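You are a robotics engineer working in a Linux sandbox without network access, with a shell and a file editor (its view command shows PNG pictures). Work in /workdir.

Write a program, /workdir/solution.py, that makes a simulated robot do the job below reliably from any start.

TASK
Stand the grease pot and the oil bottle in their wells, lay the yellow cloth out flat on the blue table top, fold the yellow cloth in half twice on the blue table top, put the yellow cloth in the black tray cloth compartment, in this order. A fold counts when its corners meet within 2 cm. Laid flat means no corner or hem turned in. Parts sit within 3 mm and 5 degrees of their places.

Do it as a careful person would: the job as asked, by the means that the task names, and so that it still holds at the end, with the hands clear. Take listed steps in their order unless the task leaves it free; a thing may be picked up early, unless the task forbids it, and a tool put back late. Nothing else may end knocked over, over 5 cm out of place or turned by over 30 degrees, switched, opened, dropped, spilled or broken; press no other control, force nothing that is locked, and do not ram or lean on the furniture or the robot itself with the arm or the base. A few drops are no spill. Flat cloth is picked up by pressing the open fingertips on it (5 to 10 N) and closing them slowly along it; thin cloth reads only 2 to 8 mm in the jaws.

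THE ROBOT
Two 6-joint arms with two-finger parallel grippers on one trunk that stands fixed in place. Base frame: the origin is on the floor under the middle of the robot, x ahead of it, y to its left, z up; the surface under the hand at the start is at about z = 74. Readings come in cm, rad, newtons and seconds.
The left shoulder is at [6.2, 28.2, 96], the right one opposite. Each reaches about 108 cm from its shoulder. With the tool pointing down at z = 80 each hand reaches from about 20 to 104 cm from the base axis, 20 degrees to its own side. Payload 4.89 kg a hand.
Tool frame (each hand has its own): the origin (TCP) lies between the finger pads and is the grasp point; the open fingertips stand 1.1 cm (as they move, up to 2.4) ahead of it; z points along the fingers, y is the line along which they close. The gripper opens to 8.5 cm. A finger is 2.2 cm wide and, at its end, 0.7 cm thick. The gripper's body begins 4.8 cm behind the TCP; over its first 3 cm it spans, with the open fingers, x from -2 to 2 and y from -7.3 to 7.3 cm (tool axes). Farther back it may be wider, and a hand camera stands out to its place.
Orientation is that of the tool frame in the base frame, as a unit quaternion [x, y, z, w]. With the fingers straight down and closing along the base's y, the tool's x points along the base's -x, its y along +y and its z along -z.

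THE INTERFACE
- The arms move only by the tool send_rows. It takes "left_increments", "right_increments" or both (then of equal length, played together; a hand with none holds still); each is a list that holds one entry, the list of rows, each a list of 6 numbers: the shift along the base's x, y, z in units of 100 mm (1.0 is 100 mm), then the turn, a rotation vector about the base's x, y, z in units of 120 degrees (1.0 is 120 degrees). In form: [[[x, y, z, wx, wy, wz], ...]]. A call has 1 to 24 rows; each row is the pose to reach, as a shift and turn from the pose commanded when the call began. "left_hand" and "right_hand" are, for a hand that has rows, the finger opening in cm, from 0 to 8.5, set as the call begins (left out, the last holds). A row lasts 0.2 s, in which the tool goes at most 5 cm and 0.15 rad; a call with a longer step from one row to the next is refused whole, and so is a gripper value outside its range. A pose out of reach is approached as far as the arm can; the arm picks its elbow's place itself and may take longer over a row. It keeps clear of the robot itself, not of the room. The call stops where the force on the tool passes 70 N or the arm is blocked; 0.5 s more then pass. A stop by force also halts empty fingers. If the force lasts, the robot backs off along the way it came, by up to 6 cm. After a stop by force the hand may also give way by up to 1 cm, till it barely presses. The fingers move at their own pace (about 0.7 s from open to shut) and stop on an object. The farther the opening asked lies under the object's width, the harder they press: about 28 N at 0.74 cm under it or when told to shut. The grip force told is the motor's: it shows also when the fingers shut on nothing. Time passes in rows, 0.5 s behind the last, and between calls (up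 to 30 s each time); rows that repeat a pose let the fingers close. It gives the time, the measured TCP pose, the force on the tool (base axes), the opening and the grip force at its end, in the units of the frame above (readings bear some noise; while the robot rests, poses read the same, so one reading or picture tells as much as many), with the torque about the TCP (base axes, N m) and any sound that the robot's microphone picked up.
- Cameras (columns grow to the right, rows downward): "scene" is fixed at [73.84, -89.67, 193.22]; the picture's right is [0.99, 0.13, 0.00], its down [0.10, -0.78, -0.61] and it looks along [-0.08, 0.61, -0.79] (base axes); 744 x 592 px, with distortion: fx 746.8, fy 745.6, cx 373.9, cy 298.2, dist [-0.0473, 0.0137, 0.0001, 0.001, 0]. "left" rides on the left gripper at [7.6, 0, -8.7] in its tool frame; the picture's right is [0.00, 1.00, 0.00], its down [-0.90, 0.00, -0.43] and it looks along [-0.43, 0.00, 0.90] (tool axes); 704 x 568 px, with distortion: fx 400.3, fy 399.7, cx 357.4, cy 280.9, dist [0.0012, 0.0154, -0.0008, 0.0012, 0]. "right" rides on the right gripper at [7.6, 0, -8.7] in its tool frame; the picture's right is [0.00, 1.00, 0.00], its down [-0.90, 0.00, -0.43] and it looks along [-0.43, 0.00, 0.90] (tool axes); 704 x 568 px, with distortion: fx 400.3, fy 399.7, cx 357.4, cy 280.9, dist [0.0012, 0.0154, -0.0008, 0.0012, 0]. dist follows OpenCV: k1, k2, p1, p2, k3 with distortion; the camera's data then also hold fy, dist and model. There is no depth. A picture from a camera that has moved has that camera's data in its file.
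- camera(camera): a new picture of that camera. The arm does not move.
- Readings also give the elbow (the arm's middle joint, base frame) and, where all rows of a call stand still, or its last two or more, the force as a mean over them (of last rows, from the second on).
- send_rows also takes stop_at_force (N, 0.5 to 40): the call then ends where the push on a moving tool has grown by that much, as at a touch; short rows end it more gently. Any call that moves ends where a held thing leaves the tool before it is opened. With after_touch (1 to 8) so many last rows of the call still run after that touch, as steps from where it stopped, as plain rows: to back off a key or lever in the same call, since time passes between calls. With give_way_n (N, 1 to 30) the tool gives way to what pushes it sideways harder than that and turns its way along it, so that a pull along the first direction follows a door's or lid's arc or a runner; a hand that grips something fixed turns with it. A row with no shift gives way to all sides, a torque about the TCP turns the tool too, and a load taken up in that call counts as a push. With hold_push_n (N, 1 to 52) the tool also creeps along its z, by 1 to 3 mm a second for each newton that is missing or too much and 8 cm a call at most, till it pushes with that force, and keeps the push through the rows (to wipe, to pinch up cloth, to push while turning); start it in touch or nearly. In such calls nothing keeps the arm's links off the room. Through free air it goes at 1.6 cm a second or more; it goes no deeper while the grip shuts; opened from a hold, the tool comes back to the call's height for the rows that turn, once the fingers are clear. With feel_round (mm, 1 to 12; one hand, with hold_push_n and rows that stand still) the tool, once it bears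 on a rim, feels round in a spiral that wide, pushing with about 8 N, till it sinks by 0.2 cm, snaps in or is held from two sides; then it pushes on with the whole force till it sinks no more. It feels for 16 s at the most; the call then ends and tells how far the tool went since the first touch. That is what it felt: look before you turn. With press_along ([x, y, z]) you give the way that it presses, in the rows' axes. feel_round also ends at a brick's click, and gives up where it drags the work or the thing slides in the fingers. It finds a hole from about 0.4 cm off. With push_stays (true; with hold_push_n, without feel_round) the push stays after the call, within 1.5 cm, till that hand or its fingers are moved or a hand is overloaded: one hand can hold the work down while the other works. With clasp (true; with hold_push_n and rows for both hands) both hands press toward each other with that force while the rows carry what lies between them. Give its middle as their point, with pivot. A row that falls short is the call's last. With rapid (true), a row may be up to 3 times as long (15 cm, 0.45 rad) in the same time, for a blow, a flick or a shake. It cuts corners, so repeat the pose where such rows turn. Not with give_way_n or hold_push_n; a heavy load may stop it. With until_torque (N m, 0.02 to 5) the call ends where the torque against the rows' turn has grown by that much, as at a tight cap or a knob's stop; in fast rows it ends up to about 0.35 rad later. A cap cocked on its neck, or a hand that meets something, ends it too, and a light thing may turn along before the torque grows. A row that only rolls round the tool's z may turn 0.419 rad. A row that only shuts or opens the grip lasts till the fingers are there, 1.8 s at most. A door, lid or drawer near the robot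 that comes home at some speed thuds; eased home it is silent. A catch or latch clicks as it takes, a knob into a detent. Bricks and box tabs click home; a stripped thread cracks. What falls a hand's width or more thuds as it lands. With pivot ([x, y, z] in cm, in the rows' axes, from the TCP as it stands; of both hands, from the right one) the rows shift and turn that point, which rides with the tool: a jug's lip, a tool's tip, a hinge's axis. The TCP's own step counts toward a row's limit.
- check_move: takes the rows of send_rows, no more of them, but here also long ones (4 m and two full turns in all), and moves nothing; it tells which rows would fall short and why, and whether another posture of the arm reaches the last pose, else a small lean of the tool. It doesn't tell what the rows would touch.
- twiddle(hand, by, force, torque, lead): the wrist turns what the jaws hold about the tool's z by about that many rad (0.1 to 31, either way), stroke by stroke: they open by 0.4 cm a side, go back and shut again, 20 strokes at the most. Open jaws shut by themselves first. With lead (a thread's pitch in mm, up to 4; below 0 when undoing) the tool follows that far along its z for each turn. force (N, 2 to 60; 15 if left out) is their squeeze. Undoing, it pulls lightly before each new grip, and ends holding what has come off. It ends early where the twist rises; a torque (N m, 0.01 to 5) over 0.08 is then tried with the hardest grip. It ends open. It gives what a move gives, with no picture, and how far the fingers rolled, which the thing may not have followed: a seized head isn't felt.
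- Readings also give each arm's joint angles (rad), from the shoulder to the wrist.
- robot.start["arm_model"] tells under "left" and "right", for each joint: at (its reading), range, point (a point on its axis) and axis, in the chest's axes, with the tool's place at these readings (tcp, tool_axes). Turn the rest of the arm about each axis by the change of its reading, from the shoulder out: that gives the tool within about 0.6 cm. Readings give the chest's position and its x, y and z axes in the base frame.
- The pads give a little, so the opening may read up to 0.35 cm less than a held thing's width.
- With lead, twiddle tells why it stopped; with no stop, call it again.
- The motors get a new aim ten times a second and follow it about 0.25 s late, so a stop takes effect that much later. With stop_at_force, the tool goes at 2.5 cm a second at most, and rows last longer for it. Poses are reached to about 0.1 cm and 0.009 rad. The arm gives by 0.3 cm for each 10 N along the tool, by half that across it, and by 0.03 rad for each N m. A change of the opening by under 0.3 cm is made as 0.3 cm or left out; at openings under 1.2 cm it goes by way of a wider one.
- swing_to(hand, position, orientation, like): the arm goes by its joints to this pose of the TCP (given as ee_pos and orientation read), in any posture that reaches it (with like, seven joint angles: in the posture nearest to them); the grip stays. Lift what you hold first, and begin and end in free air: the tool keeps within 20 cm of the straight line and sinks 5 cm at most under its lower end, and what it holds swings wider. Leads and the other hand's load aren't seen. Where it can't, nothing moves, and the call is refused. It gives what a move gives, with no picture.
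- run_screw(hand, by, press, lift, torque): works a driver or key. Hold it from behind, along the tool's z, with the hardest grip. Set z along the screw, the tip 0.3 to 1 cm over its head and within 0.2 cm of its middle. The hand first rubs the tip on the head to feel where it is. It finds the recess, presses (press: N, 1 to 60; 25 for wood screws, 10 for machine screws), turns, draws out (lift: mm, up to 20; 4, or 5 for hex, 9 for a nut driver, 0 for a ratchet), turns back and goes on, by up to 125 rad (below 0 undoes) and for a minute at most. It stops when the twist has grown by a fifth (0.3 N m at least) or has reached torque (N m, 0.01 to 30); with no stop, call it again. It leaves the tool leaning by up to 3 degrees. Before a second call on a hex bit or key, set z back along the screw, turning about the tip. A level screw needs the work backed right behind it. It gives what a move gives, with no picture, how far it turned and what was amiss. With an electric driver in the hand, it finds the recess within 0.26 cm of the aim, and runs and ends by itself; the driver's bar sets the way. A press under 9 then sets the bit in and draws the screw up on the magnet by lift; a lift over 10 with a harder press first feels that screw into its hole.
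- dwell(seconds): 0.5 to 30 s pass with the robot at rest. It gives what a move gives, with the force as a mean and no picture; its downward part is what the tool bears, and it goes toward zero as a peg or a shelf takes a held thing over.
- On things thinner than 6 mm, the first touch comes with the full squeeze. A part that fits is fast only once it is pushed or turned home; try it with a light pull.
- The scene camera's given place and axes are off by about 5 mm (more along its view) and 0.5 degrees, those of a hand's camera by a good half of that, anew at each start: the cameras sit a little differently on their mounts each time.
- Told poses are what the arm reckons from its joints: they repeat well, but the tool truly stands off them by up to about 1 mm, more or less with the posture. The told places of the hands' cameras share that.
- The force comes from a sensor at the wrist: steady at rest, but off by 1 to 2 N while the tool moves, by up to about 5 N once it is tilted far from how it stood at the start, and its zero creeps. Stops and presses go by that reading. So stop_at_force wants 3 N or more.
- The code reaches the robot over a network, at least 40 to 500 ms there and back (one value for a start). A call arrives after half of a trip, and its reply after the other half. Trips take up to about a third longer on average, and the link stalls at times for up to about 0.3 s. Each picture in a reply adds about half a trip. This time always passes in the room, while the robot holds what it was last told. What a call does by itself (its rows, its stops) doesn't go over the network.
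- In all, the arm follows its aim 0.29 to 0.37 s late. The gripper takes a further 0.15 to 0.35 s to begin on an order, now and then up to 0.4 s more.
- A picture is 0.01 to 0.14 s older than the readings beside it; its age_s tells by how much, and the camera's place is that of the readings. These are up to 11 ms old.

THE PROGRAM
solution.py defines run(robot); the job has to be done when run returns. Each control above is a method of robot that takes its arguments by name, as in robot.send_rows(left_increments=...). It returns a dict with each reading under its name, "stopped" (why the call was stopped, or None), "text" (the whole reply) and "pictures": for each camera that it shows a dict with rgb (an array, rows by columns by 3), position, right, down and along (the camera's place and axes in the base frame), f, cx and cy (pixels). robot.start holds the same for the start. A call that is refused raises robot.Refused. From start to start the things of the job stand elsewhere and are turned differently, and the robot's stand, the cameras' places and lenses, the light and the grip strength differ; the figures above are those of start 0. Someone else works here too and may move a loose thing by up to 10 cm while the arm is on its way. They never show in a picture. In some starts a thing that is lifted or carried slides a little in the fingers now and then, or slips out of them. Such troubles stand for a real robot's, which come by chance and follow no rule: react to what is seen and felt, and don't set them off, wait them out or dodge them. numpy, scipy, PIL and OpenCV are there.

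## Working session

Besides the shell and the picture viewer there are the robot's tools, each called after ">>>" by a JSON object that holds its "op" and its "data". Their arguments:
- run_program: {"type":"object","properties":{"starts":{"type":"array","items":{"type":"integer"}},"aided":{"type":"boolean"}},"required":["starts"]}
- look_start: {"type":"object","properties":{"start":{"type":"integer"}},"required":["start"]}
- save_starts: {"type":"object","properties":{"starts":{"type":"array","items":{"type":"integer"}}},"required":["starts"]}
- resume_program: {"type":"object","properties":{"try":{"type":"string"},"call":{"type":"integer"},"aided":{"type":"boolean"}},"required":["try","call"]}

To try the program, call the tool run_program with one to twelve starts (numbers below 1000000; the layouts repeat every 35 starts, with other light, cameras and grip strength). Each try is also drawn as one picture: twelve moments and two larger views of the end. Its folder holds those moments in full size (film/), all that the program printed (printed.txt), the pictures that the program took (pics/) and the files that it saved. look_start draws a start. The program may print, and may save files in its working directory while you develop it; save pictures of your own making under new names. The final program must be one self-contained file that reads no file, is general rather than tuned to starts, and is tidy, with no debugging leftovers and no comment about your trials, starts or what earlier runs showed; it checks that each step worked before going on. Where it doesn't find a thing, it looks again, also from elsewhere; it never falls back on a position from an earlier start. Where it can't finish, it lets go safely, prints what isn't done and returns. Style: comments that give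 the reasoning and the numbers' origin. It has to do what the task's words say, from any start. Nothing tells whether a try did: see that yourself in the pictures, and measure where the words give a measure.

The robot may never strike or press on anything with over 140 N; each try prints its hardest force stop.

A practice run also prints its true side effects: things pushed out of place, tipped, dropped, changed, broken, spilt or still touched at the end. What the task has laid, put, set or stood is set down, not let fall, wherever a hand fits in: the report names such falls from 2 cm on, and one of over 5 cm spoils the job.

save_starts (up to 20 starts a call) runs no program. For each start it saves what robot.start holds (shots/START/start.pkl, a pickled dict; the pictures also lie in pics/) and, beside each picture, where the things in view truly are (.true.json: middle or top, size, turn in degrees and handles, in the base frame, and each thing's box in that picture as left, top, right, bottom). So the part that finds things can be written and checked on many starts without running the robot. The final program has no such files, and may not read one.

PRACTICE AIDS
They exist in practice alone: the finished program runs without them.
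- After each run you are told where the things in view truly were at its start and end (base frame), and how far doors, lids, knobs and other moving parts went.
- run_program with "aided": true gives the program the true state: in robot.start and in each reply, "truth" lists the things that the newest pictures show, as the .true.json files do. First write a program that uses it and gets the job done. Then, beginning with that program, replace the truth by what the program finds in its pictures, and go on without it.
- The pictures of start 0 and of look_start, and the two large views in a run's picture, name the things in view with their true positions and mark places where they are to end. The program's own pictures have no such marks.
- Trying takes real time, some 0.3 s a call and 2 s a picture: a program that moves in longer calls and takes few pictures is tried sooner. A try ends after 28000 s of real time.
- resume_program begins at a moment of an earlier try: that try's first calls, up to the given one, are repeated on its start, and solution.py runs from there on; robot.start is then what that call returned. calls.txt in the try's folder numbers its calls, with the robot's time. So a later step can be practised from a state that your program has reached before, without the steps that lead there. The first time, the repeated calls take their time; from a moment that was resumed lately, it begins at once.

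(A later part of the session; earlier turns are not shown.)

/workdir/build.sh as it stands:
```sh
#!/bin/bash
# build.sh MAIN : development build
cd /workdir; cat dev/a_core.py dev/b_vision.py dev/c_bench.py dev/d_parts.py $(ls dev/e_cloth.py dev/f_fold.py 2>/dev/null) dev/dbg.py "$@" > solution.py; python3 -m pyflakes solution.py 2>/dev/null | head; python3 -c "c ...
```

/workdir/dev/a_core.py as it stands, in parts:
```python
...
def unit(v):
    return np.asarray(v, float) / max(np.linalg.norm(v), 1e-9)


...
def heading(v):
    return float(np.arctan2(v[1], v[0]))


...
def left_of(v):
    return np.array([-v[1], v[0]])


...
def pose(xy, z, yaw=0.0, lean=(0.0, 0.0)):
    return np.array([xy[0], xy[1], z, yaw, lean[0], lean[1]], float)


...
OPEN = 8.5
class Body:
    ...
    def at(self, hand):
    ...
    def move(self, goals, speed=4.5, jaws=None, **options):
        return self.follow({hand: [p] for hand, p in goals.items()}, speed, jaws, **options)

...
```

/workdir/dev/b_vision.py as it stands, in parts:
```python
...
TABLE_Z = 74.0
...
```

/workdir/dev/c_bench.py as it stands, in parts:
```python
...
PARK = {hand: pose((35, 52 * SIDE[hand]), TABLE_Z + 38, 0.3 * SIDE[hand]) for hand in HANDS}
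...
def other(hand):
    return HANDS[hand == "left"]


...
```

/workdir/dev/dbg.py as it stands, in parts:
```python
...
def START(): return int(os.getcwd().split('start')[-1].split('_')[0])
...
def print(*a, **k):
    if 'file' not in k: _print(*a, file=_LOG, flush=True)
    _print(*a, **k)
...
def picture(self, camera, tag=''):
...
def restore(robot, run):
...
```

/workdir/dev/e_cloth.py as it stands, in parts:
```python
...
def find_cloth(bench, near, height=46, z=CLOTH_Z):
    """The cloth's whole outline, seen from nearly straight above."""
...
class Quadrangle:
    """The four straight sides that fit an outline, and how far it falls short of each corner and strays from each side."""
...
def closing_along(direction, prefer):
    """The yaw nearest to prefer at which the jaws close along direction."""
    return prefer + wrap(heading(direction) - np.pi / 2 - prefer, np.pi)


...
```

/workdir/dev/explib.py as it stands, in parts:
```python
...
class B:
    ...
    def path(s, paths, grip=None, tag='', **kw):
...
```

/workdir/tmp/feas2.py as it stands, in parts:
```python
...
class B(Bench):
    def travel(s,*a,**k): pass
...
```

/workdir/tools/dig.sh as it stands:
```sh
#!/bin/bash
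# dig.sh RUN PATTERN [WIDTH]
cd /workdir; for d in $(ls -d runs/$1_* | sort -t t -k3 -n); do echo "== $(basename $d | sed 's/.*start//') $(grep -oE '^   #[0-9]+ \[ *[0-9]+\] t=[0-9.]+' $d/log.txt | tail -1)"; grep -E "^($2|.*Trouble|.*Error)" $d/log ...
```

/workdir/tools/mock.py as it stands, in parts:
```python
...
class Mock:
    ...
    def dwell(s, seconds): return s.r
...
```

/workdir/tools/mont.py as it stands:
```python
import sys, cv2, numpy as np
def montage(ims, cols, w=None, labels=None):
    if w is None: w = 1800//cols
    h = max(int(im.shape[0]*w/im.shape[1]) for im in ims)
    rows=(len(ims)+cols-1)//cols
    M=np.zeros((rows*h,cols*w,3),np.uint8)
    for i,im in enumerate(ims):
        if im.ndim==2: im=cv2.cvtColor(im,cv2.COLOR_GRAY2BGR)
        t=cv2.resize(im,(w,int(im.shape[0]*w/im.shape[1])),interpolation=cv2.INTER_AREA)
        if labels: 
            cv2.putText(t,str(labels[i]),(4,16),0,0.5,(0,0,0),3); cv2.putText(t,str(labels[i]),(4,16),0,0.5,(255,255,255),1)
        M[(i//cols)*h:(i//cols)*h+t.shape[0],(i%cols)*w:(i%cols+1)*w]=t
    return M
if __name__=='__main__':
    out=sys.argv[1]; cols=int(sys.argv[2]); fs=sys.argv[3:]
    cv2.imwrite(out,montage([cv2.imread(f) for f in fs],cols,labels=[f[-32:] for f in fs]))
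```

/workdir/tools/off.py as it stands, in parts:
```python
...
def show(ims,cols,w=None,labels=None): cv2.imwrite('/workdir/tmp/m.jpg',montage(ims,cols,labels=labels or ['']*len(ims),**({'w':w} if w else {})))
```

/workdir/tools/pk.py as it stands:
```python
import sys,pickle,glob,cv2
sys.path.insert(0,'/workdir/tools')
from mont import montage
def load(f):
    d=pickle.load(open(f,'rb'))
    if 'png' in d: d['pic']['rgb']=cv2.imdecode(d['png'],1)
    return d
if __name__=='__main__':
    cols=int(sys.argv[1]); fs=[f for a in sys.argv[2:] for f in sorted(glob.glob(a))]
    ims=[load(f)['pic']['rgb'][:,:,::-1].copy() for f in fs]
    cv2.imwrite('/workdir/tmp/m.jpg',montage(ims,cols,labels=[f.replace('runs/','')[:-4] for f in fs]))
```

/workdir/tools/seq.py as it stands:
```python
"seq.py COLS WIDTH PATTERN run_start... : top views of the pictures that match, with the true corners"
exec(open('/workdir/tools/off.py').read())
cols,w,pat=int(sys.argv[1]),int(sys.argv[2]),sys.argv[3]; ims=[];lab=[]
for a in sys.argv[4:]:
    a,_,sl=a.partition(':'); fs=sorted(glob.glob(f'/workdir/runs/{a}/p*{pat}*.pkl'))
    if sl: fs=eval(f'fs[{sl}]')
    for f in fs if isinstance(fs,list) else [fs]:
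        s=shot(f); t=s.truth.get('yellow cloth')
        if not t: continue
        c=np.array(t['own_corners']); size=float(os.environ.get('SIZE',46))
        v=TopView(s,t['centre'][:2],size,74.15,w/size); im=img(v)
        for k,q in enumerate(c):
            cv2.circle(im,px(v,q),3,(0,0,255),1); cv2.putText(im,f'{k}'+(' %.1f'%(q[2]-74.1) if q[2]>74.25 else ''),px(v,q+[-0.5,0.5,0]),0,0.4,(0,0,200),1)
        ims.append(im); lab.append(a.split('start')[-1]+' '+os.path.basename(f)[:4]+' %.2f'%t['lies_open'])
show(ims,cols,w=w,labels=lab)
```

>>> {"op": "run_program", "data": {"starts": [420,456,494,530,566,602,642,678,729,768,778,807], "aided": true}}

```text
start 420: the program ran to its end; ended at 283 s after 159 calls; force stops 0; side effects: none; picture: runs/030_start420/film.png
truly, at the start (base frame, cm): grease pot middle [77.4, 27.9, 76.7], turned -50.0 degrees; oil bottle middle [69.3, 19.3, 78.2], turned 151.0 degrees; yellow cloth middle [59.3, -0.4, 76.1], its own corners [[68.7, -2.6, 74.4], [59.7, 1.5, 74.1], [52.6, 11.4, 75.2], [59.2, -12.0, 74.1]], 30% lying open; black tray cloth compartment top [52.0, 22.2, 74.4], turned 90.0 degrees; red tape gun middle [50.2, 54.4, 76.9], turned 10.0 degrees; black tray middle [48.8, 22.2, 75.5], turned -90.0 degrees; copper choke middle [59.5, -48.5, 75.8], turned -90.0 degrees; order label middle [69.3, 72.0, 81.5], turned -90.0 degrees; copper choke middle [66.5, -48.5, 75.8], turned -90.0 degrees; thumb nut middle [74.0, -48.5, 76.3], turned -90.0 degrees; label feeder middle [71.9, 72.0, 77.7], turned -90.0 degrees; brown carton right top flap middle [55.3, 75.0, 74.5], turned to -0.0 degrees (shut 90.0, open 0.0); motor brush middle [66.5, -54.7, 75.7], turned -90.0 degrees
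truly, at the end (base frame, cm): grease pot middle [77.4, 27.9, 76.7], turned -50.0 degrees; oil bottle middle [69.3, 19.3, 78.2], turned 151.0 degrees; yellow cloth middle [57.3, -11.3, 74.4], its own corners [[71.7, 5.2, 74.4], [41.9, 2.8, 74.2], [43.8, -26.5, 74.9], [73.2, -25.8, 74.2]], 89% lying open; blue table top top [64.8, -1.3, 74.0], turned 90.0 degrees; black tray cloth compartment top [52.0, 22.2, 74.4], turned 90.0 degrees; red tape gun middle [50.2, 54.4, 76.9], turned 10.0 degrees
truly, parts that move: brown carton right top flap turns from 90 (shut) to 0 (open) degrees: -0 at the start, -0 to -0 on the way, -0 at the end

start 456: the program ran to its end; ended at 378 s after 204 calls; force stops 0; side effects: none; picture: runs/030_start456/film.png
truly, at the start (base frame, cm): grease pot middle [65.4, 21.1, 76.7], turned 43.0 degrees; oil bottle middle [62.7, 13.9, 78.2], turned -33.0 degrees; yellow cloth middle [46.7, -20.1, 76.3], its own corners [[54.6, -27.6, 74.1], [48.2, -17.4, 74.1], [51.0, -11.0, 74.1], [36.1, -27.6, 74.1]], 24% lying open; blue table top top [54.8, -11.3, 74.0], turned 90.0 degrees; black tray cloth compartment top [42.0, 12.2, 74.4], turned 90.0 degrees; black tray middle [38.8, 12.2, 75.5], turned -90.0 degrees; red tape gun middle [40.2, 44.4, 76.9], turned 10.0 degrees
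truly, at the end (base frame, cm): grease pot middle [65.4, 21.1, 76.7], turned 43.0 degrees; oil bottle middle [62.7, 13.9, 78.2], turned -33.0 degrees; yellow cloth middle [59.3, -23.8, 74.4], its own corners [[45.5, -34.6, 75.4], [74.2, -34.8, 75.8], [72.9, -7.7, 74.1], [42.6, -10.9, 74.1]], 82% lying open; blue table top top [54.8, -11.3, 74.0], turned 90.0 degrees; black tray cloth compartment top [42.0, 12.2, 74.4], turned 90.0 degrees; red tape gun middle [40.2, 44.4, 76.9], turned 10.0 degrees
truly, parts that move: brown carton right wall turns from 90 (shut) to 0 (open) degrees: 2 at the start, 2 to 2 on the way, 2 at the end; brown carton back wall turns from 90 (shut) to 0 (open) degrees: 178 at the start, 178 to 178 on the way, 178 at the end; brown carton right bottom flap turns from 90 (shut) to 0 (open) degrees: -0 at the start, -0 to -0 on the way, -0 at the end; brown carton back bottom flap turns from 90 (shut) to 0 (open) degrees: 0 at the start, 0 to 0 on the way, 0 at the end; brown carton back top flap turns from 90 (shut) to 0 (open) degrees: 0 at the start, 0 to 0 on the way, 0 at the end; brown carton right top flap turns from 90 (shut) to 0 (open) degrees: -0 at the start, -0 to -0 on the way, -0 at the end

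start 494: the program ran to its end; ended at 216 s after 103 calls; force stops 0; side effects: none; picture: runs/030_start494/film.png
truly, at the start (base frame, cm): grease pot middle [59.0, 25.7, 76.7], turned -156.0 degrees; oil bottle middle [63.6, 17.4, 78.2], turned -92.0 degrees; yellow cloth middle [51.9, -3.8, 76.0], its own corners [[62.3, -6.4, 74.1], [51.1, -2.3, 74.1], [50.5, 7.0, 78.1], [47.9, -15.6, 74.1]], 25% lying open; blue table top top [54.8, -1.3, 74.0], turned 90.0 degrees; black tray cloth compartment top [42.0, 22.2, 74.4], turned 90.0 degrees; red tape gun middle [40.2, 54.4, 76.9], turned 10.0 degrees; thumb nut middle [64.0, -48.5, 76.3], turned -90.0 degrees; label feeder middle [61.9, 72.0, 77.7], turned -90.0 degrees; copper choke middle [56.5, -48.5, 75.8], turned -90.0 degrees; copper choke middle [49.5, -48.5, 75.8], turned -90.0 degrees; thumb nut middle [64.0, -54.5, 76.3], turned -90.0 degrees; black tray middle [38.8, 22.2, 75.5], turned -90.0 degrees
truly, at the end (base frame, cm): grease pot middle [59.0, 25.7, 76.7], turned -156.0 degrees; oil bottle middle [63.6, 17.4, 78.2], turned -92.0 degrees; yellow cloth middle [60.8, -11.1, 74.3], its own corners [[44.7, -26.3, 74.1], [74.7, -26.7, 74.8], [75.3, 4.0, 74.2], [46.2, 4.4, 74.1]], 93% lying open; blue table top top [54.8, -1.3, 74.0], turned 90.0 degrees; black tray cloth compartment top [42.0, 22.2, 74.4], turned 90.0 degrees; red tape gun middle [40.2, 54.4, 76.9], turned 10.0 degrees

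start 530: the program ran to its end; ended at 414 s after 209 calls; force stops 1, the hardest at 70 N; side effects: none; picture: runs/030_start530/film.png
truly, at the start (base frame, cm): grease pot middle [95.0, 15.4, 76.7], turned 84.0 degrees; oil bottle middle [85.5, 17.2, 78.2], turned 25.0 degrees; yellow cloth middle [66.2, -10.6, 76.1], its own corners [[75.9, -11.7, 74.6], [66.2, -9.1, 74.1], [66.3, -3.9, 75.5], [64.5, -23.3, 74.1]], 26% lying open; blue table top top [74.8, -11.3, 74.0], turned 90.0 degrees; black tray cloth compartment top [62.0, 12.2, 74.4], turned 90.0 degrees; black tray middle [58.8, 12.2, 75.5], turned -90.0 degrees; red tape gun middle [60.2, 44.4, 76.9], turned 10.0 degrees; copper choke middle [69.5, -58.5, 75.8], turned -90.0 degrees; copper choke middle [76.5, -58.5, 75.8], turned -90.0 degrees; thumb nut middle [84.0, -58.5, 76.3], turned -90.0 degrees; order label middle [79.3, 62.0, 81.5], turned -90.0 degrees
truly, at the end (base frame, cm): grease pot middle [95.0, 15.4, 76.7], turned 84.0 degrees; oil bottle middle [85.5, 17.2, 78.2], turned 25.0 degrees; yellow cloth middle [65.7, -20.5, 74.5], its own corners [[78.7, -5.6, 74.1], [79.4, -35.1, 74.4], [51.2, -36.2, 74.1], [51.9, -6.7, 76.8]], 84% lying open; blue table top top [74.8, -11.3, 74.0], turned 90.0 degrees; black tray cloth compartment top [62.0, 12.2, 74.4], turned 90.0 degrees
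truly, parts that move: brown carton right bottom flap turns from 90 (shut) to 0 (open) degrees: -0 at the start, -0 to -0 on the way, -0 at the end; brown carton back bottom flap turns from 90 (shut) to 0 (open) degrees: 0 at the start, 0 to 0 on the way, 0 at the end

start 566: the program ran to its end; ended at 293 s after 164 calls; force stops 1, the hardest at 70 N; side effects: none; picture: runs/030_start566/film.png
truly, at the start (base frame, cm): grease pot middle [68.5, 34.6, 76.7], turned -163.0 degrees; oil bottle middle [62.9, 15.2, 78.2], turned -131.0 degrees; yellow cloth middle [54.5, -0.6, 76.3], its own corners [[62.7, -4.2, 74.4], [55.3, 0.9, 74.1], [57.4, 8.7, 75.5], [47.2, -11.5, 74.1]], 24% lying open; blue table top top [59.8, 3.7, 74.0], turned 90.0 degrees; black tray cloth compartment top [47.0, 27.2, 74.4], turned 90.0 degrees; red tape gun middle [45.2, 59.4, 76.9], turned 10.0 degrees; black tray middle [43.8, 27.2, 75.5], turned -90.0 degrees; order label middle [64.3, 77.0, 81.5], turned -90.0 degrees; copper choke middle [54.5, -43.5, 75.8], turned -90.0 degrees
truly, at the end (base frame, cm): grease pot middle [68.5, 34.6, 76.7], turned -163.0 degrees; oil bottle middle [62.9, 15.2, 78.2], turned -131.0 degrees; yellow cloth middle [59.3, -4.9, 74.6], its own corners [[69.8, -14.9, 74.1], [71.3, 7.4, 74.2], [48.0, 5.7, 74.1], [42.2, -15.0, 74.1]], 73% lying open; blue table top top [59.8, 3.7, 74.0], turned 90.0 degrees; black tray cloth compartment top [47.0, 27.2, 74.4], turned 90.0 degrees

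start 602: the program ran to its end; ended at 260 s after 132 calls; force stops 0; side effects: none; picture: runs/030_start602/film.png
truly, at the start (base frame, cm): grease pot middle [89.0, 2.1, 76.7], turned 73.0 degrees; oil bottle middle [99.8, 23.8, 78.2], turned 102.0 degrees; yellow cloth middle [76.1, -11.9, 76.3], its own corners [[83.5, -16.5, 74.7], [75.8, -11.0, 74.1], [79.2, -4.2, 76.3], [69.4, -22.9, 74.1]], 25% lying open; blue table top top [79.8, -6.3, 74.0], turned 90.0 degrees; black tray cloth compartment top [67.0, 17.2, 74.4], turned 90.0 degrees; black tray middle [63.8, 17.2, 75.5], turned -90.0 degrees; copper choke middle [74.5, -53.5, 75.8], turned -90.0 degrees; copper choke middle [81.5, -53.5, 75.8], turned -90.0 degrees; thumb nut middle [89.0, -53.5, 76.3], turned -90.0 degrees; brush clip middle [74.5, -59.7, 75.5], turned -90.0 degrees; motor brush middle [81.5, -59.7, 75.7], turned -90.0 degrees; thumb nut middle [89.0, -59.5, 76.3], turned -90.0 degrees; motor parts board middle [82.0, -63.0, 75.3], turned -90.0 degrees; motor bearing middle [74.5, -66.0, 75.3], turned -90.0 degrees; motor brush middle [81.5, -65.5, 75.7], turned -90.0 degrees; bearing cap middle [88.8, -65.5, 75.6], turned -90.0 degrees
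truly, at the end (base frame, cm): grease pot middle [89.0, 2.1, 76.7], turned 73.0 degrees; oil bottle middle [99.8, 23.8, 78.2], turned 102.0 degrees; yellow cloth middle [69.1, -17.2, 74.3], its own corners [[54.9, -1.7, 74.1], [58.5, -30.2, 74.1], [84.5, -33.1, 74.7], [82.9, -2.0, 74.1]], 89% lying open; blue table top top [79.8, -6.3, 74.0], turned 90.0 degrees; black tray cloth compartment top [67.0, 17.2, 74.4], turned 90.0 degrees

start 642: the program ran to its end; ended at 219 s after 125 calls; force stops 0; side effects: none; picture: runs/030_start642/film.png
truly, at the start (base frame, cm): grease pot middle [90.8, 20.4, 76.7], turned 110.0 degrees; oil bottle middle [85.9, 14.0, 78.2], turned 37.0 degrees; yellow cloth middle [67.2, -6.3, 76.2], its own corners [[75.8, -10.6, 74.6], [67.9, -4.8, 74.1], [66.8, 4.8, 74.1], [61.2, -16.2, 74.1]], 26% lying open; blue table top top [69.8, -6.3, 74.0], turned 90.0 degrees; black tray cloth compartment top [57.0, 17.2, 74.4], turned 90.0 degrees; brown carton back bottom flap middle [42.9, 73.0, 75.1], turned to 0.0 degrees (shut 90.0, open 0.0); brown carton back wall middle [51.8, 73.0, 75.1], turned to 178.0 degrees (shut 90.0, open 0.0); red tape gun middle [55.2, 49.4, 76.9], turned 10.0 degrees; brown carton back top flap middle [60.7, 73.0, 75.1], turned to 0.0 degrees (shut 90.0, open 0.0); brown carton front bottom flap middle [42.9, 89.0, 74.2], turned to 0.0 degrees (shut 90.0, open 0.0); brown carton left bottom flap middle [43.3, 92.0, 74.8], turned to 0.0 degrees (shut 90.0, open 0.0); order label middle [74.3, 67.0, 81.5], turned -90.0 degrees
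truly, at the end (base frame, cm): grease pot middle [90.8, 20.4, 76.7], turned 110.0 degrees; oil bottle middle [85.9, 14.0, 78.2], turned 37.0 degrees; yellow cloth middle [57.4, -16.4, 74.3], its own corners [[71.3, -1.1, 76.2], [48.9, -1.4, 74.1], [47.1, -32.1, 74.1], [71.9, -31.8, 74.1]], 85% lying open; blue table top top [69.8, -6.3, 74.0], turned 90.0 degrees; black tray cloth compartment top [57.0, 17.2, 74.4], turned 90.0 degrees; red tape gun middle [55.2, 49.4, 76.9], turned 10.0 degrees
truly, parts that move: brown carton back bottom flap turns from 90 (shut) to 0 (open) degrees: 0 at the start, 0 to 0 on the way, 0 at the end; brown carton back wall turns from 90 (shut) to 0 (open) degrees: 178 at the start, 178 to 178 on the way, 178 at the end; brown carton back top flap turns from 90 (shut) to 0 (open) degrees: 0 at the start, 0 to 0 on the way, 0 at the end; brown carton front bottom flap turns from 90 (shut) to 0 (open) degrees: 0 at the start, 0 to 0 on the way, 0 at the end; brown carton left bottom flap turns from 90 (shut) to 0 (open) degrees: 0 at the start, 0 to 0 on the way, 0 at the end; brown carton right bottom flap turns from 90 (shut) to 0 (open) degrees: -0 at the start, -0 to -0 on the way, -0 at the end

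start 678: the program ran to its end; ended at 208 s after 102 calls; force stops 0; side effects: none; picture: runs/030_start678/film.png
truly, at the start (base frame, cm): grease pot middle [82.4, 19.5, 76.7], turned 118.0 degrees; oil bottle middle [85.1, 0.1, 78.2], turned -71.0 degrees; yellow cloth middle [70.9, -16.8, 76.2], its own corners [[78.9, -21.8, 74.4], [71.0, -15.6, 74.1], [73.9, -11.1, 75.5], [66.0, -28.8, 74.1]], 24% lying open; blue table top top [74.8, -11.3, 74.0], turned 90.0 degrees; black tray cloth compartment top [62.0, 12.2, 74.4], turned 90.0 degrees; brown carton back bottom flap middle [47.9, 68.0, 75.1], turned to 0.0 degrees (shut 90.0, open 0.0); brown carton back wall middle [56.8, 68.0, 75.1], turned to 178.0 degrees (shut 90.0, open 0.0); red tape gun middle [60.2, 44.4, 76.9], turned 10.0 degrees; copper choke middle [69.5, -58.5, 75.8], turned -90.0 degrees; brown carton front bottom flap middle [47.9, 84.0, 74.2], turned to 0.0 degrees (shut 90.0, open 0.0); brown carton back top flap middle [65.7, 68.0, 75.1], turned to 0.0 degrees (shut 90.0, open 0.0); copper choke middle [76.5, -58.5, 75.8], turned -90.0 degrees; brown carton left bottom flap middle [48.3, 87.0, 74.8], turned to 0.0 degrees (shut 90.0, open 0.0); thumb nut middle [84.0, -58.5, 76.3], turned -90.0 degrees; brush clip middle [69.5, -64.7, 75.5], turned -90.0 degrees; brown carton left wall middle [56.8, 87.0, 74.8], turned to 2.0 degrees (shut 90.0, open 0.0)
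truly, at the end (base frame, cm): grease pot middle [82.4, 19.5, 76.7], turned 118.0 degrees; oil bottle middle [85.1, 0.1, 78.2], turned -71.0 degrees; yellow cloth middle [63.8, -19.6, 74.3], its own corners [[79.3, -4.1, 74.1], [52.0, -6.1, 74.1], [55.3, -33.9, 75.4], [77.2, -34.1, 74.1]], 87% lying open; blue table top top [74.8, -11.3, 74.0], turned 90.0 degrees; black tray cloth compartment top [62.0, 12.2, 74.4], turned 90.0 degrees
truly, parts that move: brown carton back bottom flap turns from 90 (shut) to 0 (open) degrees: 0 at the start, 0 to 0 on the way, 0 at the end; brown carton back wall turns from 90 (shut) to 0 (open) degrees: 178 at the start, 178 to 178 on the way, 178 at the end; brown carton front bottom flap turns from 90 (shut) to 0 (open) degrees: 0 at the start, 0 to 0 on the way, 0 at the end; brown carton back top flap turns from 90 (shut) to 0 (open) degrees: 0 at the start, 0 to 0 on the way, 0 at the end; brown carton left bottom flap turns from 90 (shut) to 0 (open) degrees: 0 at the start, 0 to 0 on the way, 0 at the end; brown carton left wall turns from 90 (shut) to 0 (open) degrees: 2 at the start, 2 to 2 on the way, 2 at the end; brown carton right bottom flap turns from 90 (shut) to 0 (open) degrees: -0 at the start, -0 to -0 on the way, -0 at the end

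start 729: the program ran to its end; ended at 278 s after 151 calls; force stops 0; side effects: none; picture: runs/030_start729/film.png
truly, at the start (base frame, cm): grease pot middle [62.0, 20.4, 76.7], turned -65.0 degrees; oil bottle middle [58.8, 13.2, 78.2], turned -120.0 degrees; yellow cloth middle [52.6, -1.3, 76.2], its own corners [[60.9, -5.4, 74.8], [52.6, -0.5, 74.1], [53.7, 3.9, 77.4], [47.2, -11.7, 74.1]], 25% lying open; blue table top top [54.8, -1.3, 74.0], turned 90.0 degrees; black tray cloth compartment top [42.0, 22.2, 74.4], turned 90.0 degrees; black tray middle [38.8, 22.2, 75.5], turned -90.0 degrees; thumb nut middle [64.0, -48.5, 76.3], turned -90.0 degrees; red tape gun middle [40.2, 54.4, 76.9], turned 10.0 degrees; copper choke middle [56.5, -48.5, 75.8], turned -90.0 degrees; thumb nut middle [64.0, -54.5, 76.3], turned -90.0 degrees; copper choke middle [49.5, -48.5, 75.8], turned -90.0 degrees; motor brush middle [56.5, -54.7, 75.7], turned -90.0 degrees; brush clip middle [49.5, -54.7, 75.5], turned -90.0 degrees
truly, at the end (base frame, cm): grease pot middle [62.0, 20.4, 76.7], turned -65.0 degrees; oil bottle middle [58.8, 13.2, 78.2], turned -120.0 degrees; yellow cloth middle [59.6, -11.0, 74.2], its own corners [[74.8, -27.6, 74.1], [75.6, 3.8, 74.1], [45.3, 5.4, 74.4], [46.4, -22.9, 74.5]], 96% lying open; blue table top top [54.8, -1.3, 74.0], turned 90.0 degrees; black tray cloth compartment top [42.0, 22.2, 74.4], turned 90.0 degrees; red tape gun middle [40.2, 54.4, 76.9], turned 10.0 degrees

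start 768: the program ran to its end; ended at 240 s after 125 calls; force stops 0; side effects: none; picture: runs/030_start768/film.png
truly, at the start (base frame, cm): grease pot middle [92.5, 10.7, 76.7], turned -43.0 degrees; oil bottle middle [92.2, 21.5, 78.2], turned 82.0 degrees; yellow cloth middle [67.7, 2.1, 76.1], its own corners [[76.9, 1.8, 74.2], [66.9, 3.4, 74.1], [64.4, 12.5, 74.1], [66.8, -10.4, 74.1]], 26% lying open; blue table top top [79.8, 3.7, 74.0], turned 90.0 degrees; black tray cloth compartment top [67.0, 27.2, 74.4], turned 90.0 degrees; black tray middle [63.8, 27.2, 75.5], turned -90.0 degrees; red tape gun middle [65.2, 59.4, 76.9], turned 10.0 degrees; copper choke middle [74.5, -43.5, 75.8], turned -90.0 degrees
truly, at the end (base frame, cm): grease pot middle [92.5, 10.7, 76.7], turned -43.0 degrees; oil bottle middle [92.2, 21.5, 78.2], turned 82.0 degrees; yellow cloth middle [63.0, -8.5, 75.0], its own corners [[52.8, 1.6, 74.1], [54.2, -4.2, 74.1], [81.0, -2.7, 75.3], [61.4, -21.5, 74.5]], 42% lying open; blue table top top [79.8, 3.7, 74.0], turned 90.0 degrees; black tray cloth compartment top [67.0, 27.2, 74.4], turned 90.0 degrees

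start 778: the program ran to its end; ended at 279 s after 149 calls; force stops 0; side effects: none; picture: runs/030_start778/film.png
truly, at the start (base frame, cm): grease pot middle [80.8, 28.7, 76.7], turned -154.0 degrees; oil bottle middle [78.1, 16.1, 78.2], turned 113.0 degrees; yellow cloth middle [65.0, -6.3, 76.1], its own corners [[70.3, -15.7, 75.8], [66.1, -4.8, 74.1], [67.4, 5.9, 74.5], [52.6, -9.9, 74.1]], 25% lying open; blue table top top [64.8, -1.3, 74.0], turned 90.0 degrees; black tray cloth compartment top [52.0, 22.2, 74.4], turned 90.0 degrees; black tray middle [48.8, 22.2, 75.5], turned -90.0 degrees; red tape gun middle [50.2, 54.4, 76.9], turned 10.0 degrees
truly, at the end (base frame, cm): grease pot middle [80.8, 28.7, 76.7], turned -154.0 degrees; oil bottle middle [78.1, 16.1, 78.2], turned 113.0 degrees; yellow cloth middle [58.2, -12.3, 74.5], its own corners [[68.8, -30.6, 75.3], [75.2, -0.4, 75.4], [46.0, -0.7, 74.4], [43.8, -21.8, 74.1]], 84% lying open; blue table top top [64.8, -1.3, 74.0], turned 90.0 degrees; black tray cloth compartment top [52.0, 22.2, 74.4], turned 90.0 degrees; red tape gun middle [50.2, 54.4, 76.9], turned 10.0 degrees

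start 807: the program ran to its end; ended at 161 s after 83 calls; force stops 0; side effects: none; picture: runs/030_start807/film.png
truly, at the start (base frame, cm): grease pot middle [66.8, 8.3, 76.7], turned 87.0 degrees; oil bottle middle [67.5, 16.1, 78.2], turned 106.0 degrees; yellow cloth middle [50.1, -7.8, 75.9], its own corners [[59.5, -8.3, 74.1], [49.8, -6.9, 74.1], [48.3, 2.7, 75.3], [47.6, -21.0, 74.1]], 27% lying open; blue table top top [54.8, -1.3, 74.0], turned 90.0 degrees; black tray cloth compartment top [42.0, 22.2, 74.4], turned 90.0 degrees; thumb nut middle [64.0, -48.5, 76.3], turned -90.0 degrees; copper choke middle [56.5, -48.5, 75.8], turned -90.0 degrees; black tray middle [38.8, 22.2, 75.5], turned -90.0 degrees; thumb nut middle [64.0, -54.5, 76.3], turned -90.0 degrees; copper choke middle [49.5, -48.5, 75.8], turned -90.0 degrees; motor brush middle [56.5, -54.7, 75.7], turned -90.0 degrees
truly, at the end (base frame, cm): grease pot middle [66.8, 8.3, 76.7], turned 87.0 degrees; oil bottle middle [67.5, 16.1, 78.2], turned 106.0 degrees; yellow cloth middle [59.0, -12.4, 74.2], its own corners [[73.8, -28.1, 75.5], [74.6, 2.7, 74.9], [43.9, 3.7, 74.1], [43.6, -28.0, 74.1]], 97% lying open; blue table top top [54.8, -1.3, 74.0], turned 90.0 degrees; black tray cloth compartment top [42.0, 22.2, 74.4], turned 90.0 degrees; red tape gun middle [40.2, 54.4, 76.9], turned 10.0 degrees
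```

```bash
cd /workdir; SIZE=44 python3 tools/seq.py 6 280 find_cloth 030_start420:-3: 030_start456:-3: 030_start494:-3: 030_start530:-3: 030_start566:-3: 030_start602:-3: 030_start642:-3: 030_start678:-3: 030_start729:-3: 030_start768:-3: 030_start778:-3: 030_start807:-3:
```

```text
(no output)
```

View /workdir/tmp/m.jpg

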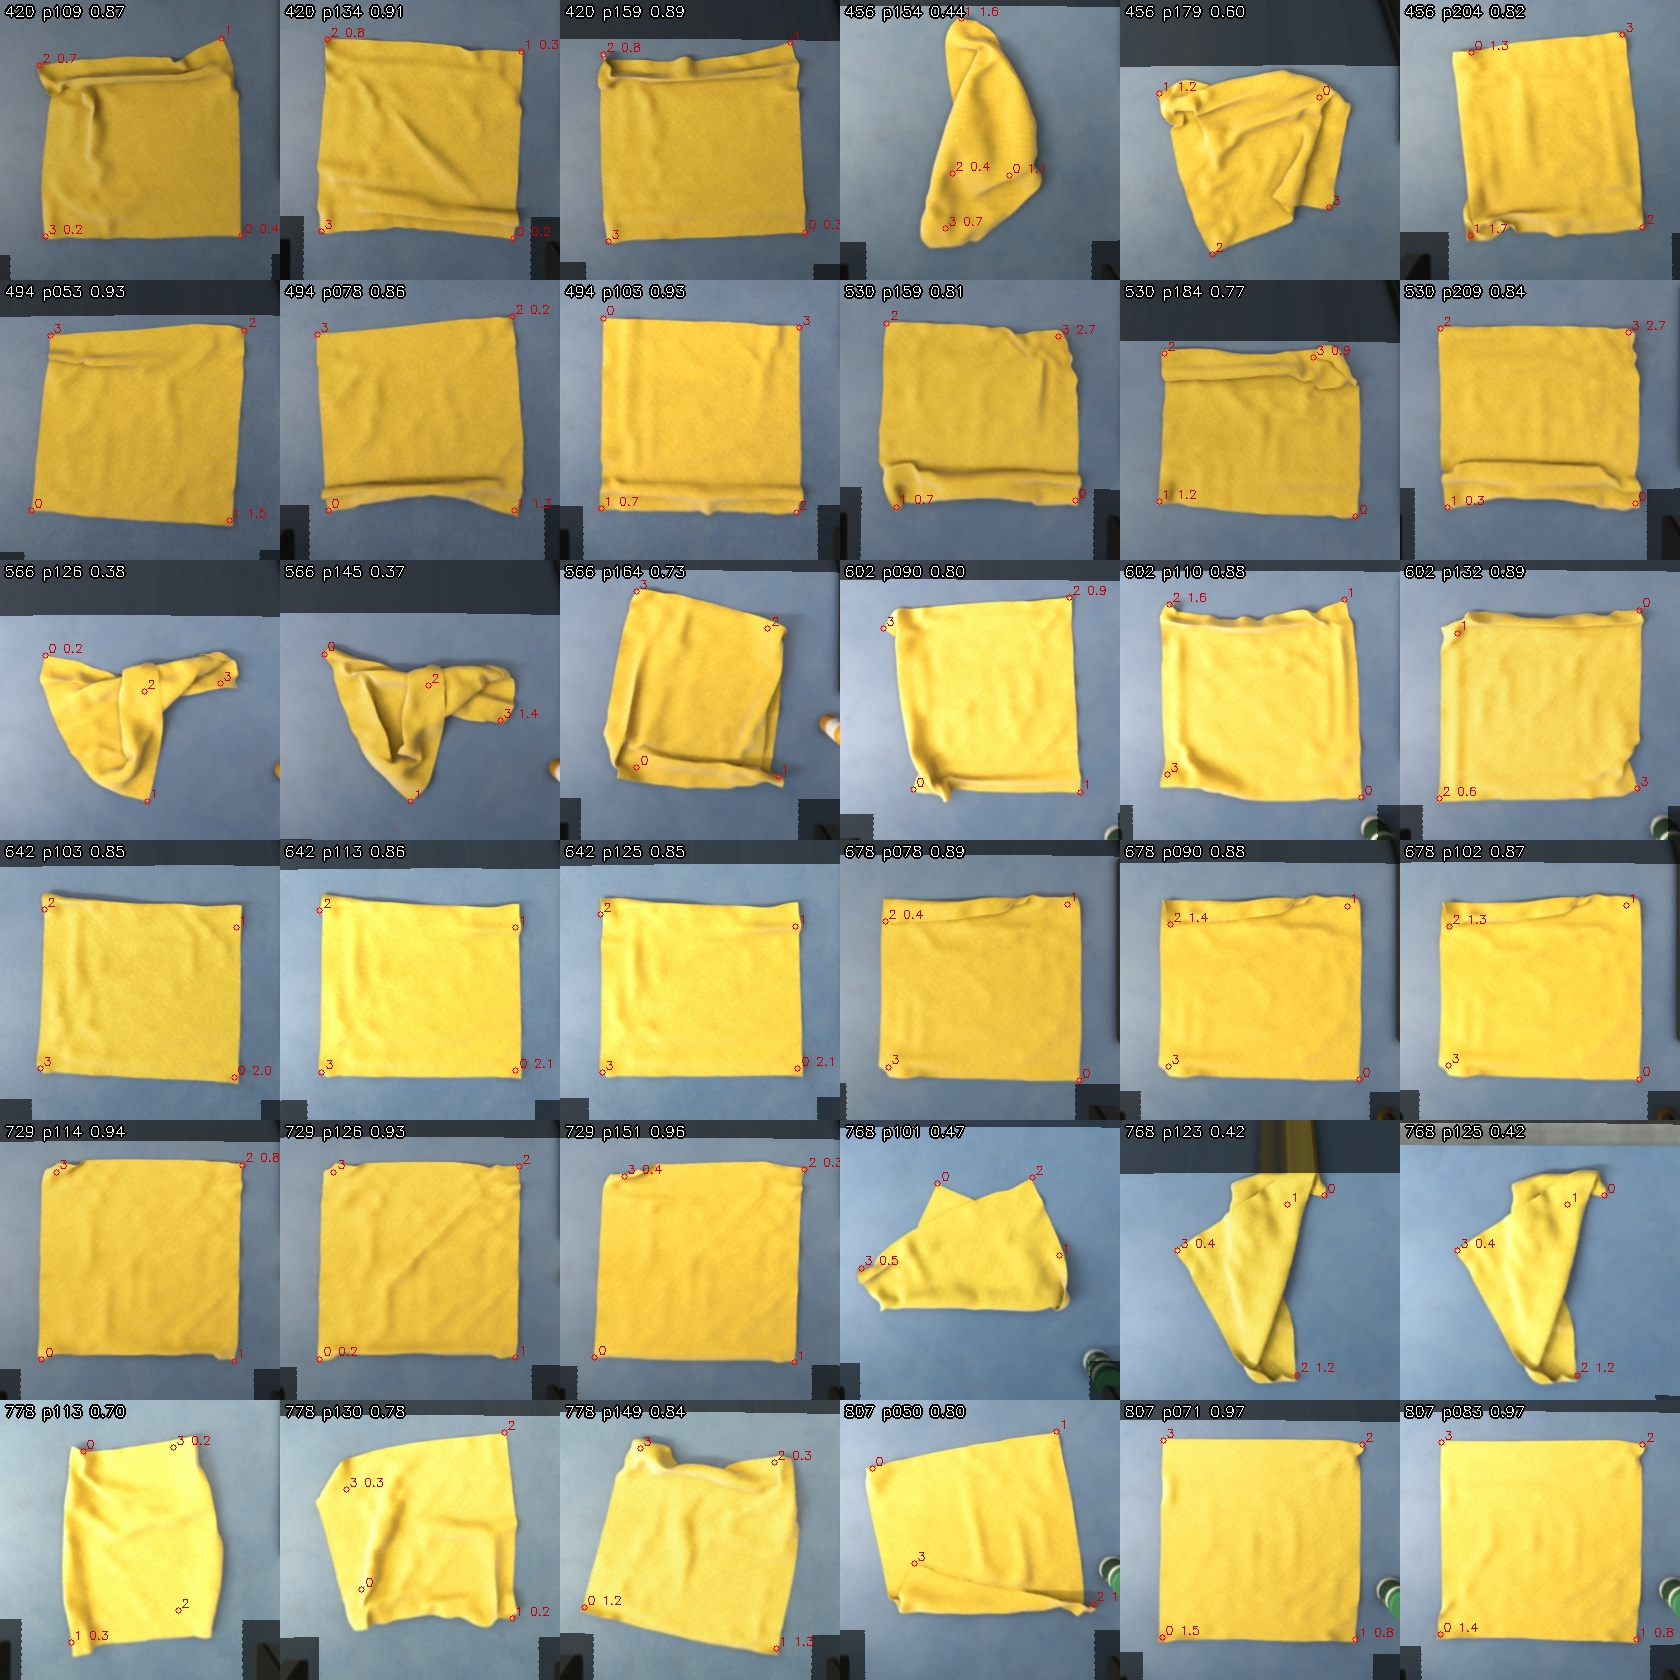

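```bash
cd /workdir; cat > dev/r3.py <<'EOF'
def own(): return np.array(TRUTH['yellow cloth']['own_corners'])
def peek(bench, hand, k, tag):
    bench.body.picture(hand, tag); c = own(); print(tag, c[k].round(2).tolist())
def run(robot):
    bench = restore(robot, f'030_start{START()}'); body = bench.body
    cloth = find_cloth(bench, np.array([59, -12.])); c = own(); m = c.mean(0)[:2]
    for k in np.argsort(-c[:, 2])[:2]:
        hand = 'left' if c[k, 1] > m[1] else 'right'
        q = Quadrangle(cloth).corners; tip = q[np.argmin(np.linalg.norm(q - c[k, :2], axis=1))]
        out = unit(tip - m); yaw = closing_along(left_of(out), heading(out))
        P = lambda d, z: pose(tip + d * out, TABLE_Z + z, yaw)
        bench.travel({hand: P(-5, 6), other(hand): PARK[other(hand)]}, {hand: 0}); peek(bench, hand, k, 'before')
        for force, secs in ((0, 0), (4, 0), (4, 5), (4, 25), (25, 1), (25, 10)):
            body.move({hand: P(-5, 1.5)}); body.move({hand: P(-5, 0.5)}, speed=0.5); body.move({hand: P(-1.0, 0.4)}, speed=0.7)
            if force: body.move({hand: P(-1.0, -1.2)}, speed=0.3, stop_at_force=force)
            f = body.force(hand)[2]
            if secs: robot.dwell(seconds=secs); _N[0] += 1
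            body.move({hand: P(-1.0, 4)}); body.move({hand: P(-5, 5)})
            peek(bench, hand, k, f'f{force}_{f:.0f}_s{secs}')
        robot.dwell(seconds=30); _N[0] += 1; peek(bench, hand, k, 'later')
EOF
./build.sh dev/r3.py; tail -3 runs/030_start807/calls.txt
```

```text
81 154.4 s send_rows
82 160.7 s send_rows
83 160.8 s camera
```

>>> {"op": "resume_program", "data": {"try": "030_start807", "call": 83, "aided": true}}

```text
start 807: the program ran to its end; ended at 414 s after 101 calls; force stops 0; side effects: none; picture: runs/031_start807/film.png
truly, at the start (base frame, cm): grease pot middle [66.8, 8.3, 76.7], turned 87.0 degrees; oil bottle middle [67.5, 16.1, 78.2], turned 106.0 degrees; yellow cloth middle [50.1, -7.8, 75.9], its own corners [[59.5, -8.3, 74.1], [49.8, -6.9, 74.1], [48.3, 2.7, 75.3], [47.6, -21.0, 74.1]], 27% lying open; blue table top top [54.8, -1.3, 74.0], turned 90.0 degrees; black tray cloth compartment top [42.0, 22.2, 74.4], turned 90.0 degrees; thumb nut middle [64.0, -48.5, 76.3], turned -90.0 degrees; copper choke middle [56.5, -48.5, 75.8], turned -90.0 degrees; black tray middle [38.8, 22.2, 75.5], turned -90.0 degrees; thumb nut middle [64.0, -54.5, 76.3], turned -90.0 degrees; copper choke middle [49.5, -48.5, 75.8], turned -90.0 degrees; motor brush middle [56.5, -54.7, 75.7], turned -90.0 degrees
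truly, at the end (base frame, cm): grease pot middle [66.8, 8.3, 76.7], turned 87.0 degrees; oil bottle middle [67.5, 16.1, 78.2], turned 106.0 degrees; yellow cloth middle [59.7, -11.8, 74.1], its own corners [[74.9, -27.8, 75.1], [75.6, 3.7, 74.8], [44.7, 4.3, 74.1], [43.8, -27.3, 74.1]], 99% lying open; blue table top top [54.8, -1.3, 74.0], turned 90.0 degrees; black tray cloth compartment top [42.0, 22.2, 74.4], turned 90.0 degrees; black tray middle [38.8, 22.2, 75.5], turned -90.0 degrees; brush clip middle [49.5, -54.7, 75.5], turned -90.0 degrees; copper choke middle [49.5, -48.5, 75.8], turned -90.0 degrees; motor bearing middle [49.5, -61.0, 75.3], turned -90.0 degrees; copper choke middle [56.5, -48.5, 75.8], turned -90.0 degrees; motor bearing middle [49.5, -67.0, 75.3], turned -90.0 degrees; motor brush middle [56.5, -54.7, 75.7], turned -90.0 degrees
before [73.8, -28.1, 75.5]
f0_1_s0 [73.9, -28.1, 75.4]
f4_2_s0 [74.0, -28.2, 75.3]
f4_3_s5 [74.0, -28.2, 75.3]
f4_2_s25 [74.0, -28.2, 75.2]
f25_4_s1 [74.0, -28.2, 75.2]
f25_3_s10 [74.0, -28.2, 75.2]
later [74.0, -28.2, 75.2]
before [74.6, 2.7, 74.9]
f0_0_s0 [75.5, 3.6, 74.8]
f4_2_s0 [75.6, 3.6, 74.8]
f4_2_s5 [75.6, 3.7, 74.8]
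f4_2_s25 [75.6, 3.7, 74.8]
f25_4_s1 [75.6, 3.7, 74.8]
f25_4_s10 [75.6, 3.7, 74.8]
later [75.6, 3.7, 74.8]
```

```bash
cd /workdir; cat > dev/r3.py <<'EOF'
def own(): return np.array(TRUTH['yellow cloth']['own_corners'])
def peek(bench, hand, k, tag):
    bench.body.picture(hand, tag); c = own(); print(tag, c[k].round(2).tolist(), bench.body.at(hand)[:3].round(1).tolist(), round(bench.body.force(hand)[2]))
def run(robot):
    bench = restore(robot, f'030_start{START()}'); body = bench.body
    cloth = find_cloth(bench, np.array([59, -12.])); c = own(); m = c.mean(0)[:2]
    for k in np.argsort(-c[:, 2])[:2]:
        hand = 'left' if c[k, 1] > m[1] else 'right'
        tip = own()[k, :2]
        out = unit(tip - m); yaw = closing_along(left_of(out), heading(out))
        P = lambda d, z: pose(tip + d * out, TABLE_Z + z, yaw)
        for h in (45, 90):
            bench.travel({hand: pose(tip + 3 * out - 6 * left_of(out), TABLE_Z + 2.5, heading(left_of(out)) if h == 45 else heading(left_of(out)) - 0.7), other(hand): PARK[other(hand)]}, {hand: OPEN}); peek(bench, hand, k, 'side')
        bench.travel({hand: P(-5, 6), other(hand): PARK[other(hand)]}, {hand: 0}); peek(bench, hand, k, 'before')
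        for secs in (0, 10):
            body.move({hand: P(-3, 1.5)}); body.move({hand: P(-3, 0.9)}, speed=0.5); body.move({hand: P(0.5, 0.6)}, speed=0.7)
            body.move({hand: P(0.5, -1.2)}, speed=0.3, stop_at_force=6)
            if secs: robot.dwell(seconds=secs); _N[0] += 1
            peek(bench, hand, k, 'pressed')
            body.move({hand: P(0.5, 4)}); body.move({hand: P(-3, 5)})
            peek(bench, hand, k, f's{secs}')
EOF
./build.sh dev/r3.py
```

```text
(no output)
```

>>> {"op": "resume_program", "data": {"try": "030_start807", "call": 83, "aided": true}}

```text
start 807: the program ran to its end; ended at 239 s after 49 calls; force stops 0; side effects: none; picture: runs/032_start807/film.png
truly, at the start (base frame, cm): grease pot middle [66.8, 8.3, 76.7], turned 87.0 degrees; oil bottle middle [67.5, 16.1, 78.2], turned 106.0 degrees; yellow cloth middle [50.1, -7.8, 75.9], its own corners [[59.5, -8.3, 74.1], [49.8, -6.9, 74.1], [48.3, 2.7, 75.3], [47.6, -21.0, 74.1]], 27% lying open; blue table top top [54.8, -1.3, 74.0], turned 90.0 degrees; black tray cloth compartment top [42.0, 22.2, 74.4], turned 90.0 degrees; thumb nut middle [64.0, -48.5, 76.3], turned -90.0 degrees; copper choke middle [56.5, -48.5, 75.8], turned -90.0 degrees; black tray middle [38.8, 22.2, 75.5], turned -90.0 degrees; thumb nut middle [64.0, -54.5, 76.3], turned -90.0 degrees; copper choke middle [49.5, -48.5, 75.8], turned -90.0 degrees; motor brush middle [56.5, -54.7, 75.7], turned -90.0 degrees
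truly, at the end (base frame, cm): grease pot middle [66.8, 8.3, 76.7], turned 87.0 degrees; oil bottle middle [67.5, 16.1, 78.2], turned 106.0 degrees; yellow cloth middle [59.0, -12.4, 74.2], its own corners [[74.0, -28.2, 75.2], [74.8, 2.6, 74.7], [43.9, 3.7, 74.1], [43.6, -28.0, 74.1]], 97% lying open; blue table top top [54.8, -1.3, 74.0], turned 90.0 degrees; black tray cloth compartment top [42.0, 22.2, 74.4], turned 90.0 degrees; black tray middle [38.8, 22.2, 75.5], turned -90.0 degrees; brush clip middle [49.5, -54.7, 75.5], turned -90.0 degrees; copper choke middle [49.5, -48.5, 75.8], turned -90.0 degrees; motor bearing middle [49.5, -61.0, 75.3], turned -90.0 degrees; motor bearing middle [49.5, -67.0, 75.3], turned -90.0 degrees; copper choke middle [56.5, -48.5, 75.8], turned -90.0 degrees; motor brush middle [56.5, -54.7, 75.7], turned -90.0 degrees
side [73.8, -28.1, 75.5] [71.5, -34.4, 76.5] 1
side [73.8, -28.1, 75.5] [71.5, -34.4, 76.5] 0
before [73.8, -28.1, 75.5] [70.3, -24.4, 80.0] 1
pressed [74.4, -28.3, 74.0] [74.2, -28.4, 74.1] 2
s0 [74.0, -28.2, 75.2] [71.8, -25.9, 79.0] 1
pressed [74.4, -28.3, 74.0] [74.1, -28.5, 74.1] 2
s10 [74.0, -28.2, 75.2] [71.8, -25.9, 79.0] 1
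side [74.6, 2.7, 74.9] [80.9, 0.4, 76.5] 0
side [74.6, 2.7, 74.9] [81.0, 0.5, 76.6] 1
before [74.6, 2.7, 74.9] [71.0, -0.8, 79.9] 0
pressed [74.9, 2.6, 74.0] [75.1, 3.1, 74.1] 2
s0 [74.8, 2.7, 74.7] [72.4, 0.6, 79.1] 0
pressed [74.9, 2.6, 74.0] [75.0, 3.0, 74.1] 3
s10 [74.8, 2.6, 74.7] [72.5, 0.6, 79.0] 0
```

```bash
cd /workdir; cat > tmp/pp2.py <<'EOF'
exec(open('/workdir/tools/off.py').read())
ims=[];lab=[]
for a in sys.argv[4:]:
    r,_,sl=a.partition(':'); fs=sorted(f for p in sys.argv[3].split(',') for f in glob.glob(f'/workdir/runs/{r}/p*{p}*.pkl'))
    for f in eval(f'fs[{sl or ":"}]'):
        d=load(f); im=np.asarray(d['pic']['rgb'])[:,:,::-1]; h='left' if '_left_' in os.path.basename(f) else 'right'
        ims.append(im[int(os.environ.get('TOP',60)):500,100:610].copy()); lab.append(r.split('start')[-1]+' '+os.path.basename(f)[:-4][:22]+' %.2f'%d['reply'][h+'_finger_gap'])
show(ims,int(sys.argv[1]),w=int(sys.argv[2]),labels=lab)
EOF
python3 tmp/pp2.py 4 420 held,released 030_start807 030_start729:-4: 030_start768:-4:; tools/dig.sh 030 'PINCH|TAUT' | awk '/^==/{p=($2==807||$2==729||$2==768)} p'
```

```text
== 729    #150 [  763] t=278.2
PINCH [(0.0, 1.3), (0.19, 9.6)]
PINCH [(0.19, 18.7), (0.19, 3.4)]
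TAUT 18.7 14.2 -1.0 [0.19, 0.19]
PINCH [(0.08, 21.3), (0.43, 2.0)]
PINCH [(0.0, 0.5), (0.24, 20.8)]
PINCH [(0.24, 21.4), (0.24, 18.0)]
TAUT 21.5 20.3 1.0 [0.24, 0.24]
PINCH [(0.27, 17.1), (0.0, 5.0)]
PINCH [(0.24, 8.8), (0.19, 20.3)]
TAUT 23.5 22.8 -1.0 [0.24, 0.19]
== 768    #124 [  577] t=240.1
PINCH [(0.59, 20.9), (0.0, 16.6)]
PINCH [(0.33, 20.4), (0.0, 15.9)]
PINCH [(0.33, 20.8), (0.15, 20.4)]
TAUT 34.2 14.8 1.0 [0.29, 0.15]
PINCH [(0.0, 15.7), (0.24, 20.2)]
PINCH [(0.0, 15.9), (0.24, 21.0)]
PINCH [(0.0, 17.5), (0.29, 3.3)]
PINCH [(0.24, 20.9), (0.35, 3.1)]
TAUT 27.6 24.0 1.0 [0.24, 0.0]
== 807    #82 [  418] t=160.7
PINCH [(0.19, 17.8), (0.19, 4.0)]
TAUT 30.2 16.1 1.0 [0.19, 0.16]
PINCH [(0.29, 4.9), (0.16, 36.1)]
TAUT 20.9 20.3 1.0 [0.16, 0.16]
PINCH [(0.48, 3.9), (0.0, 28.4)]
```

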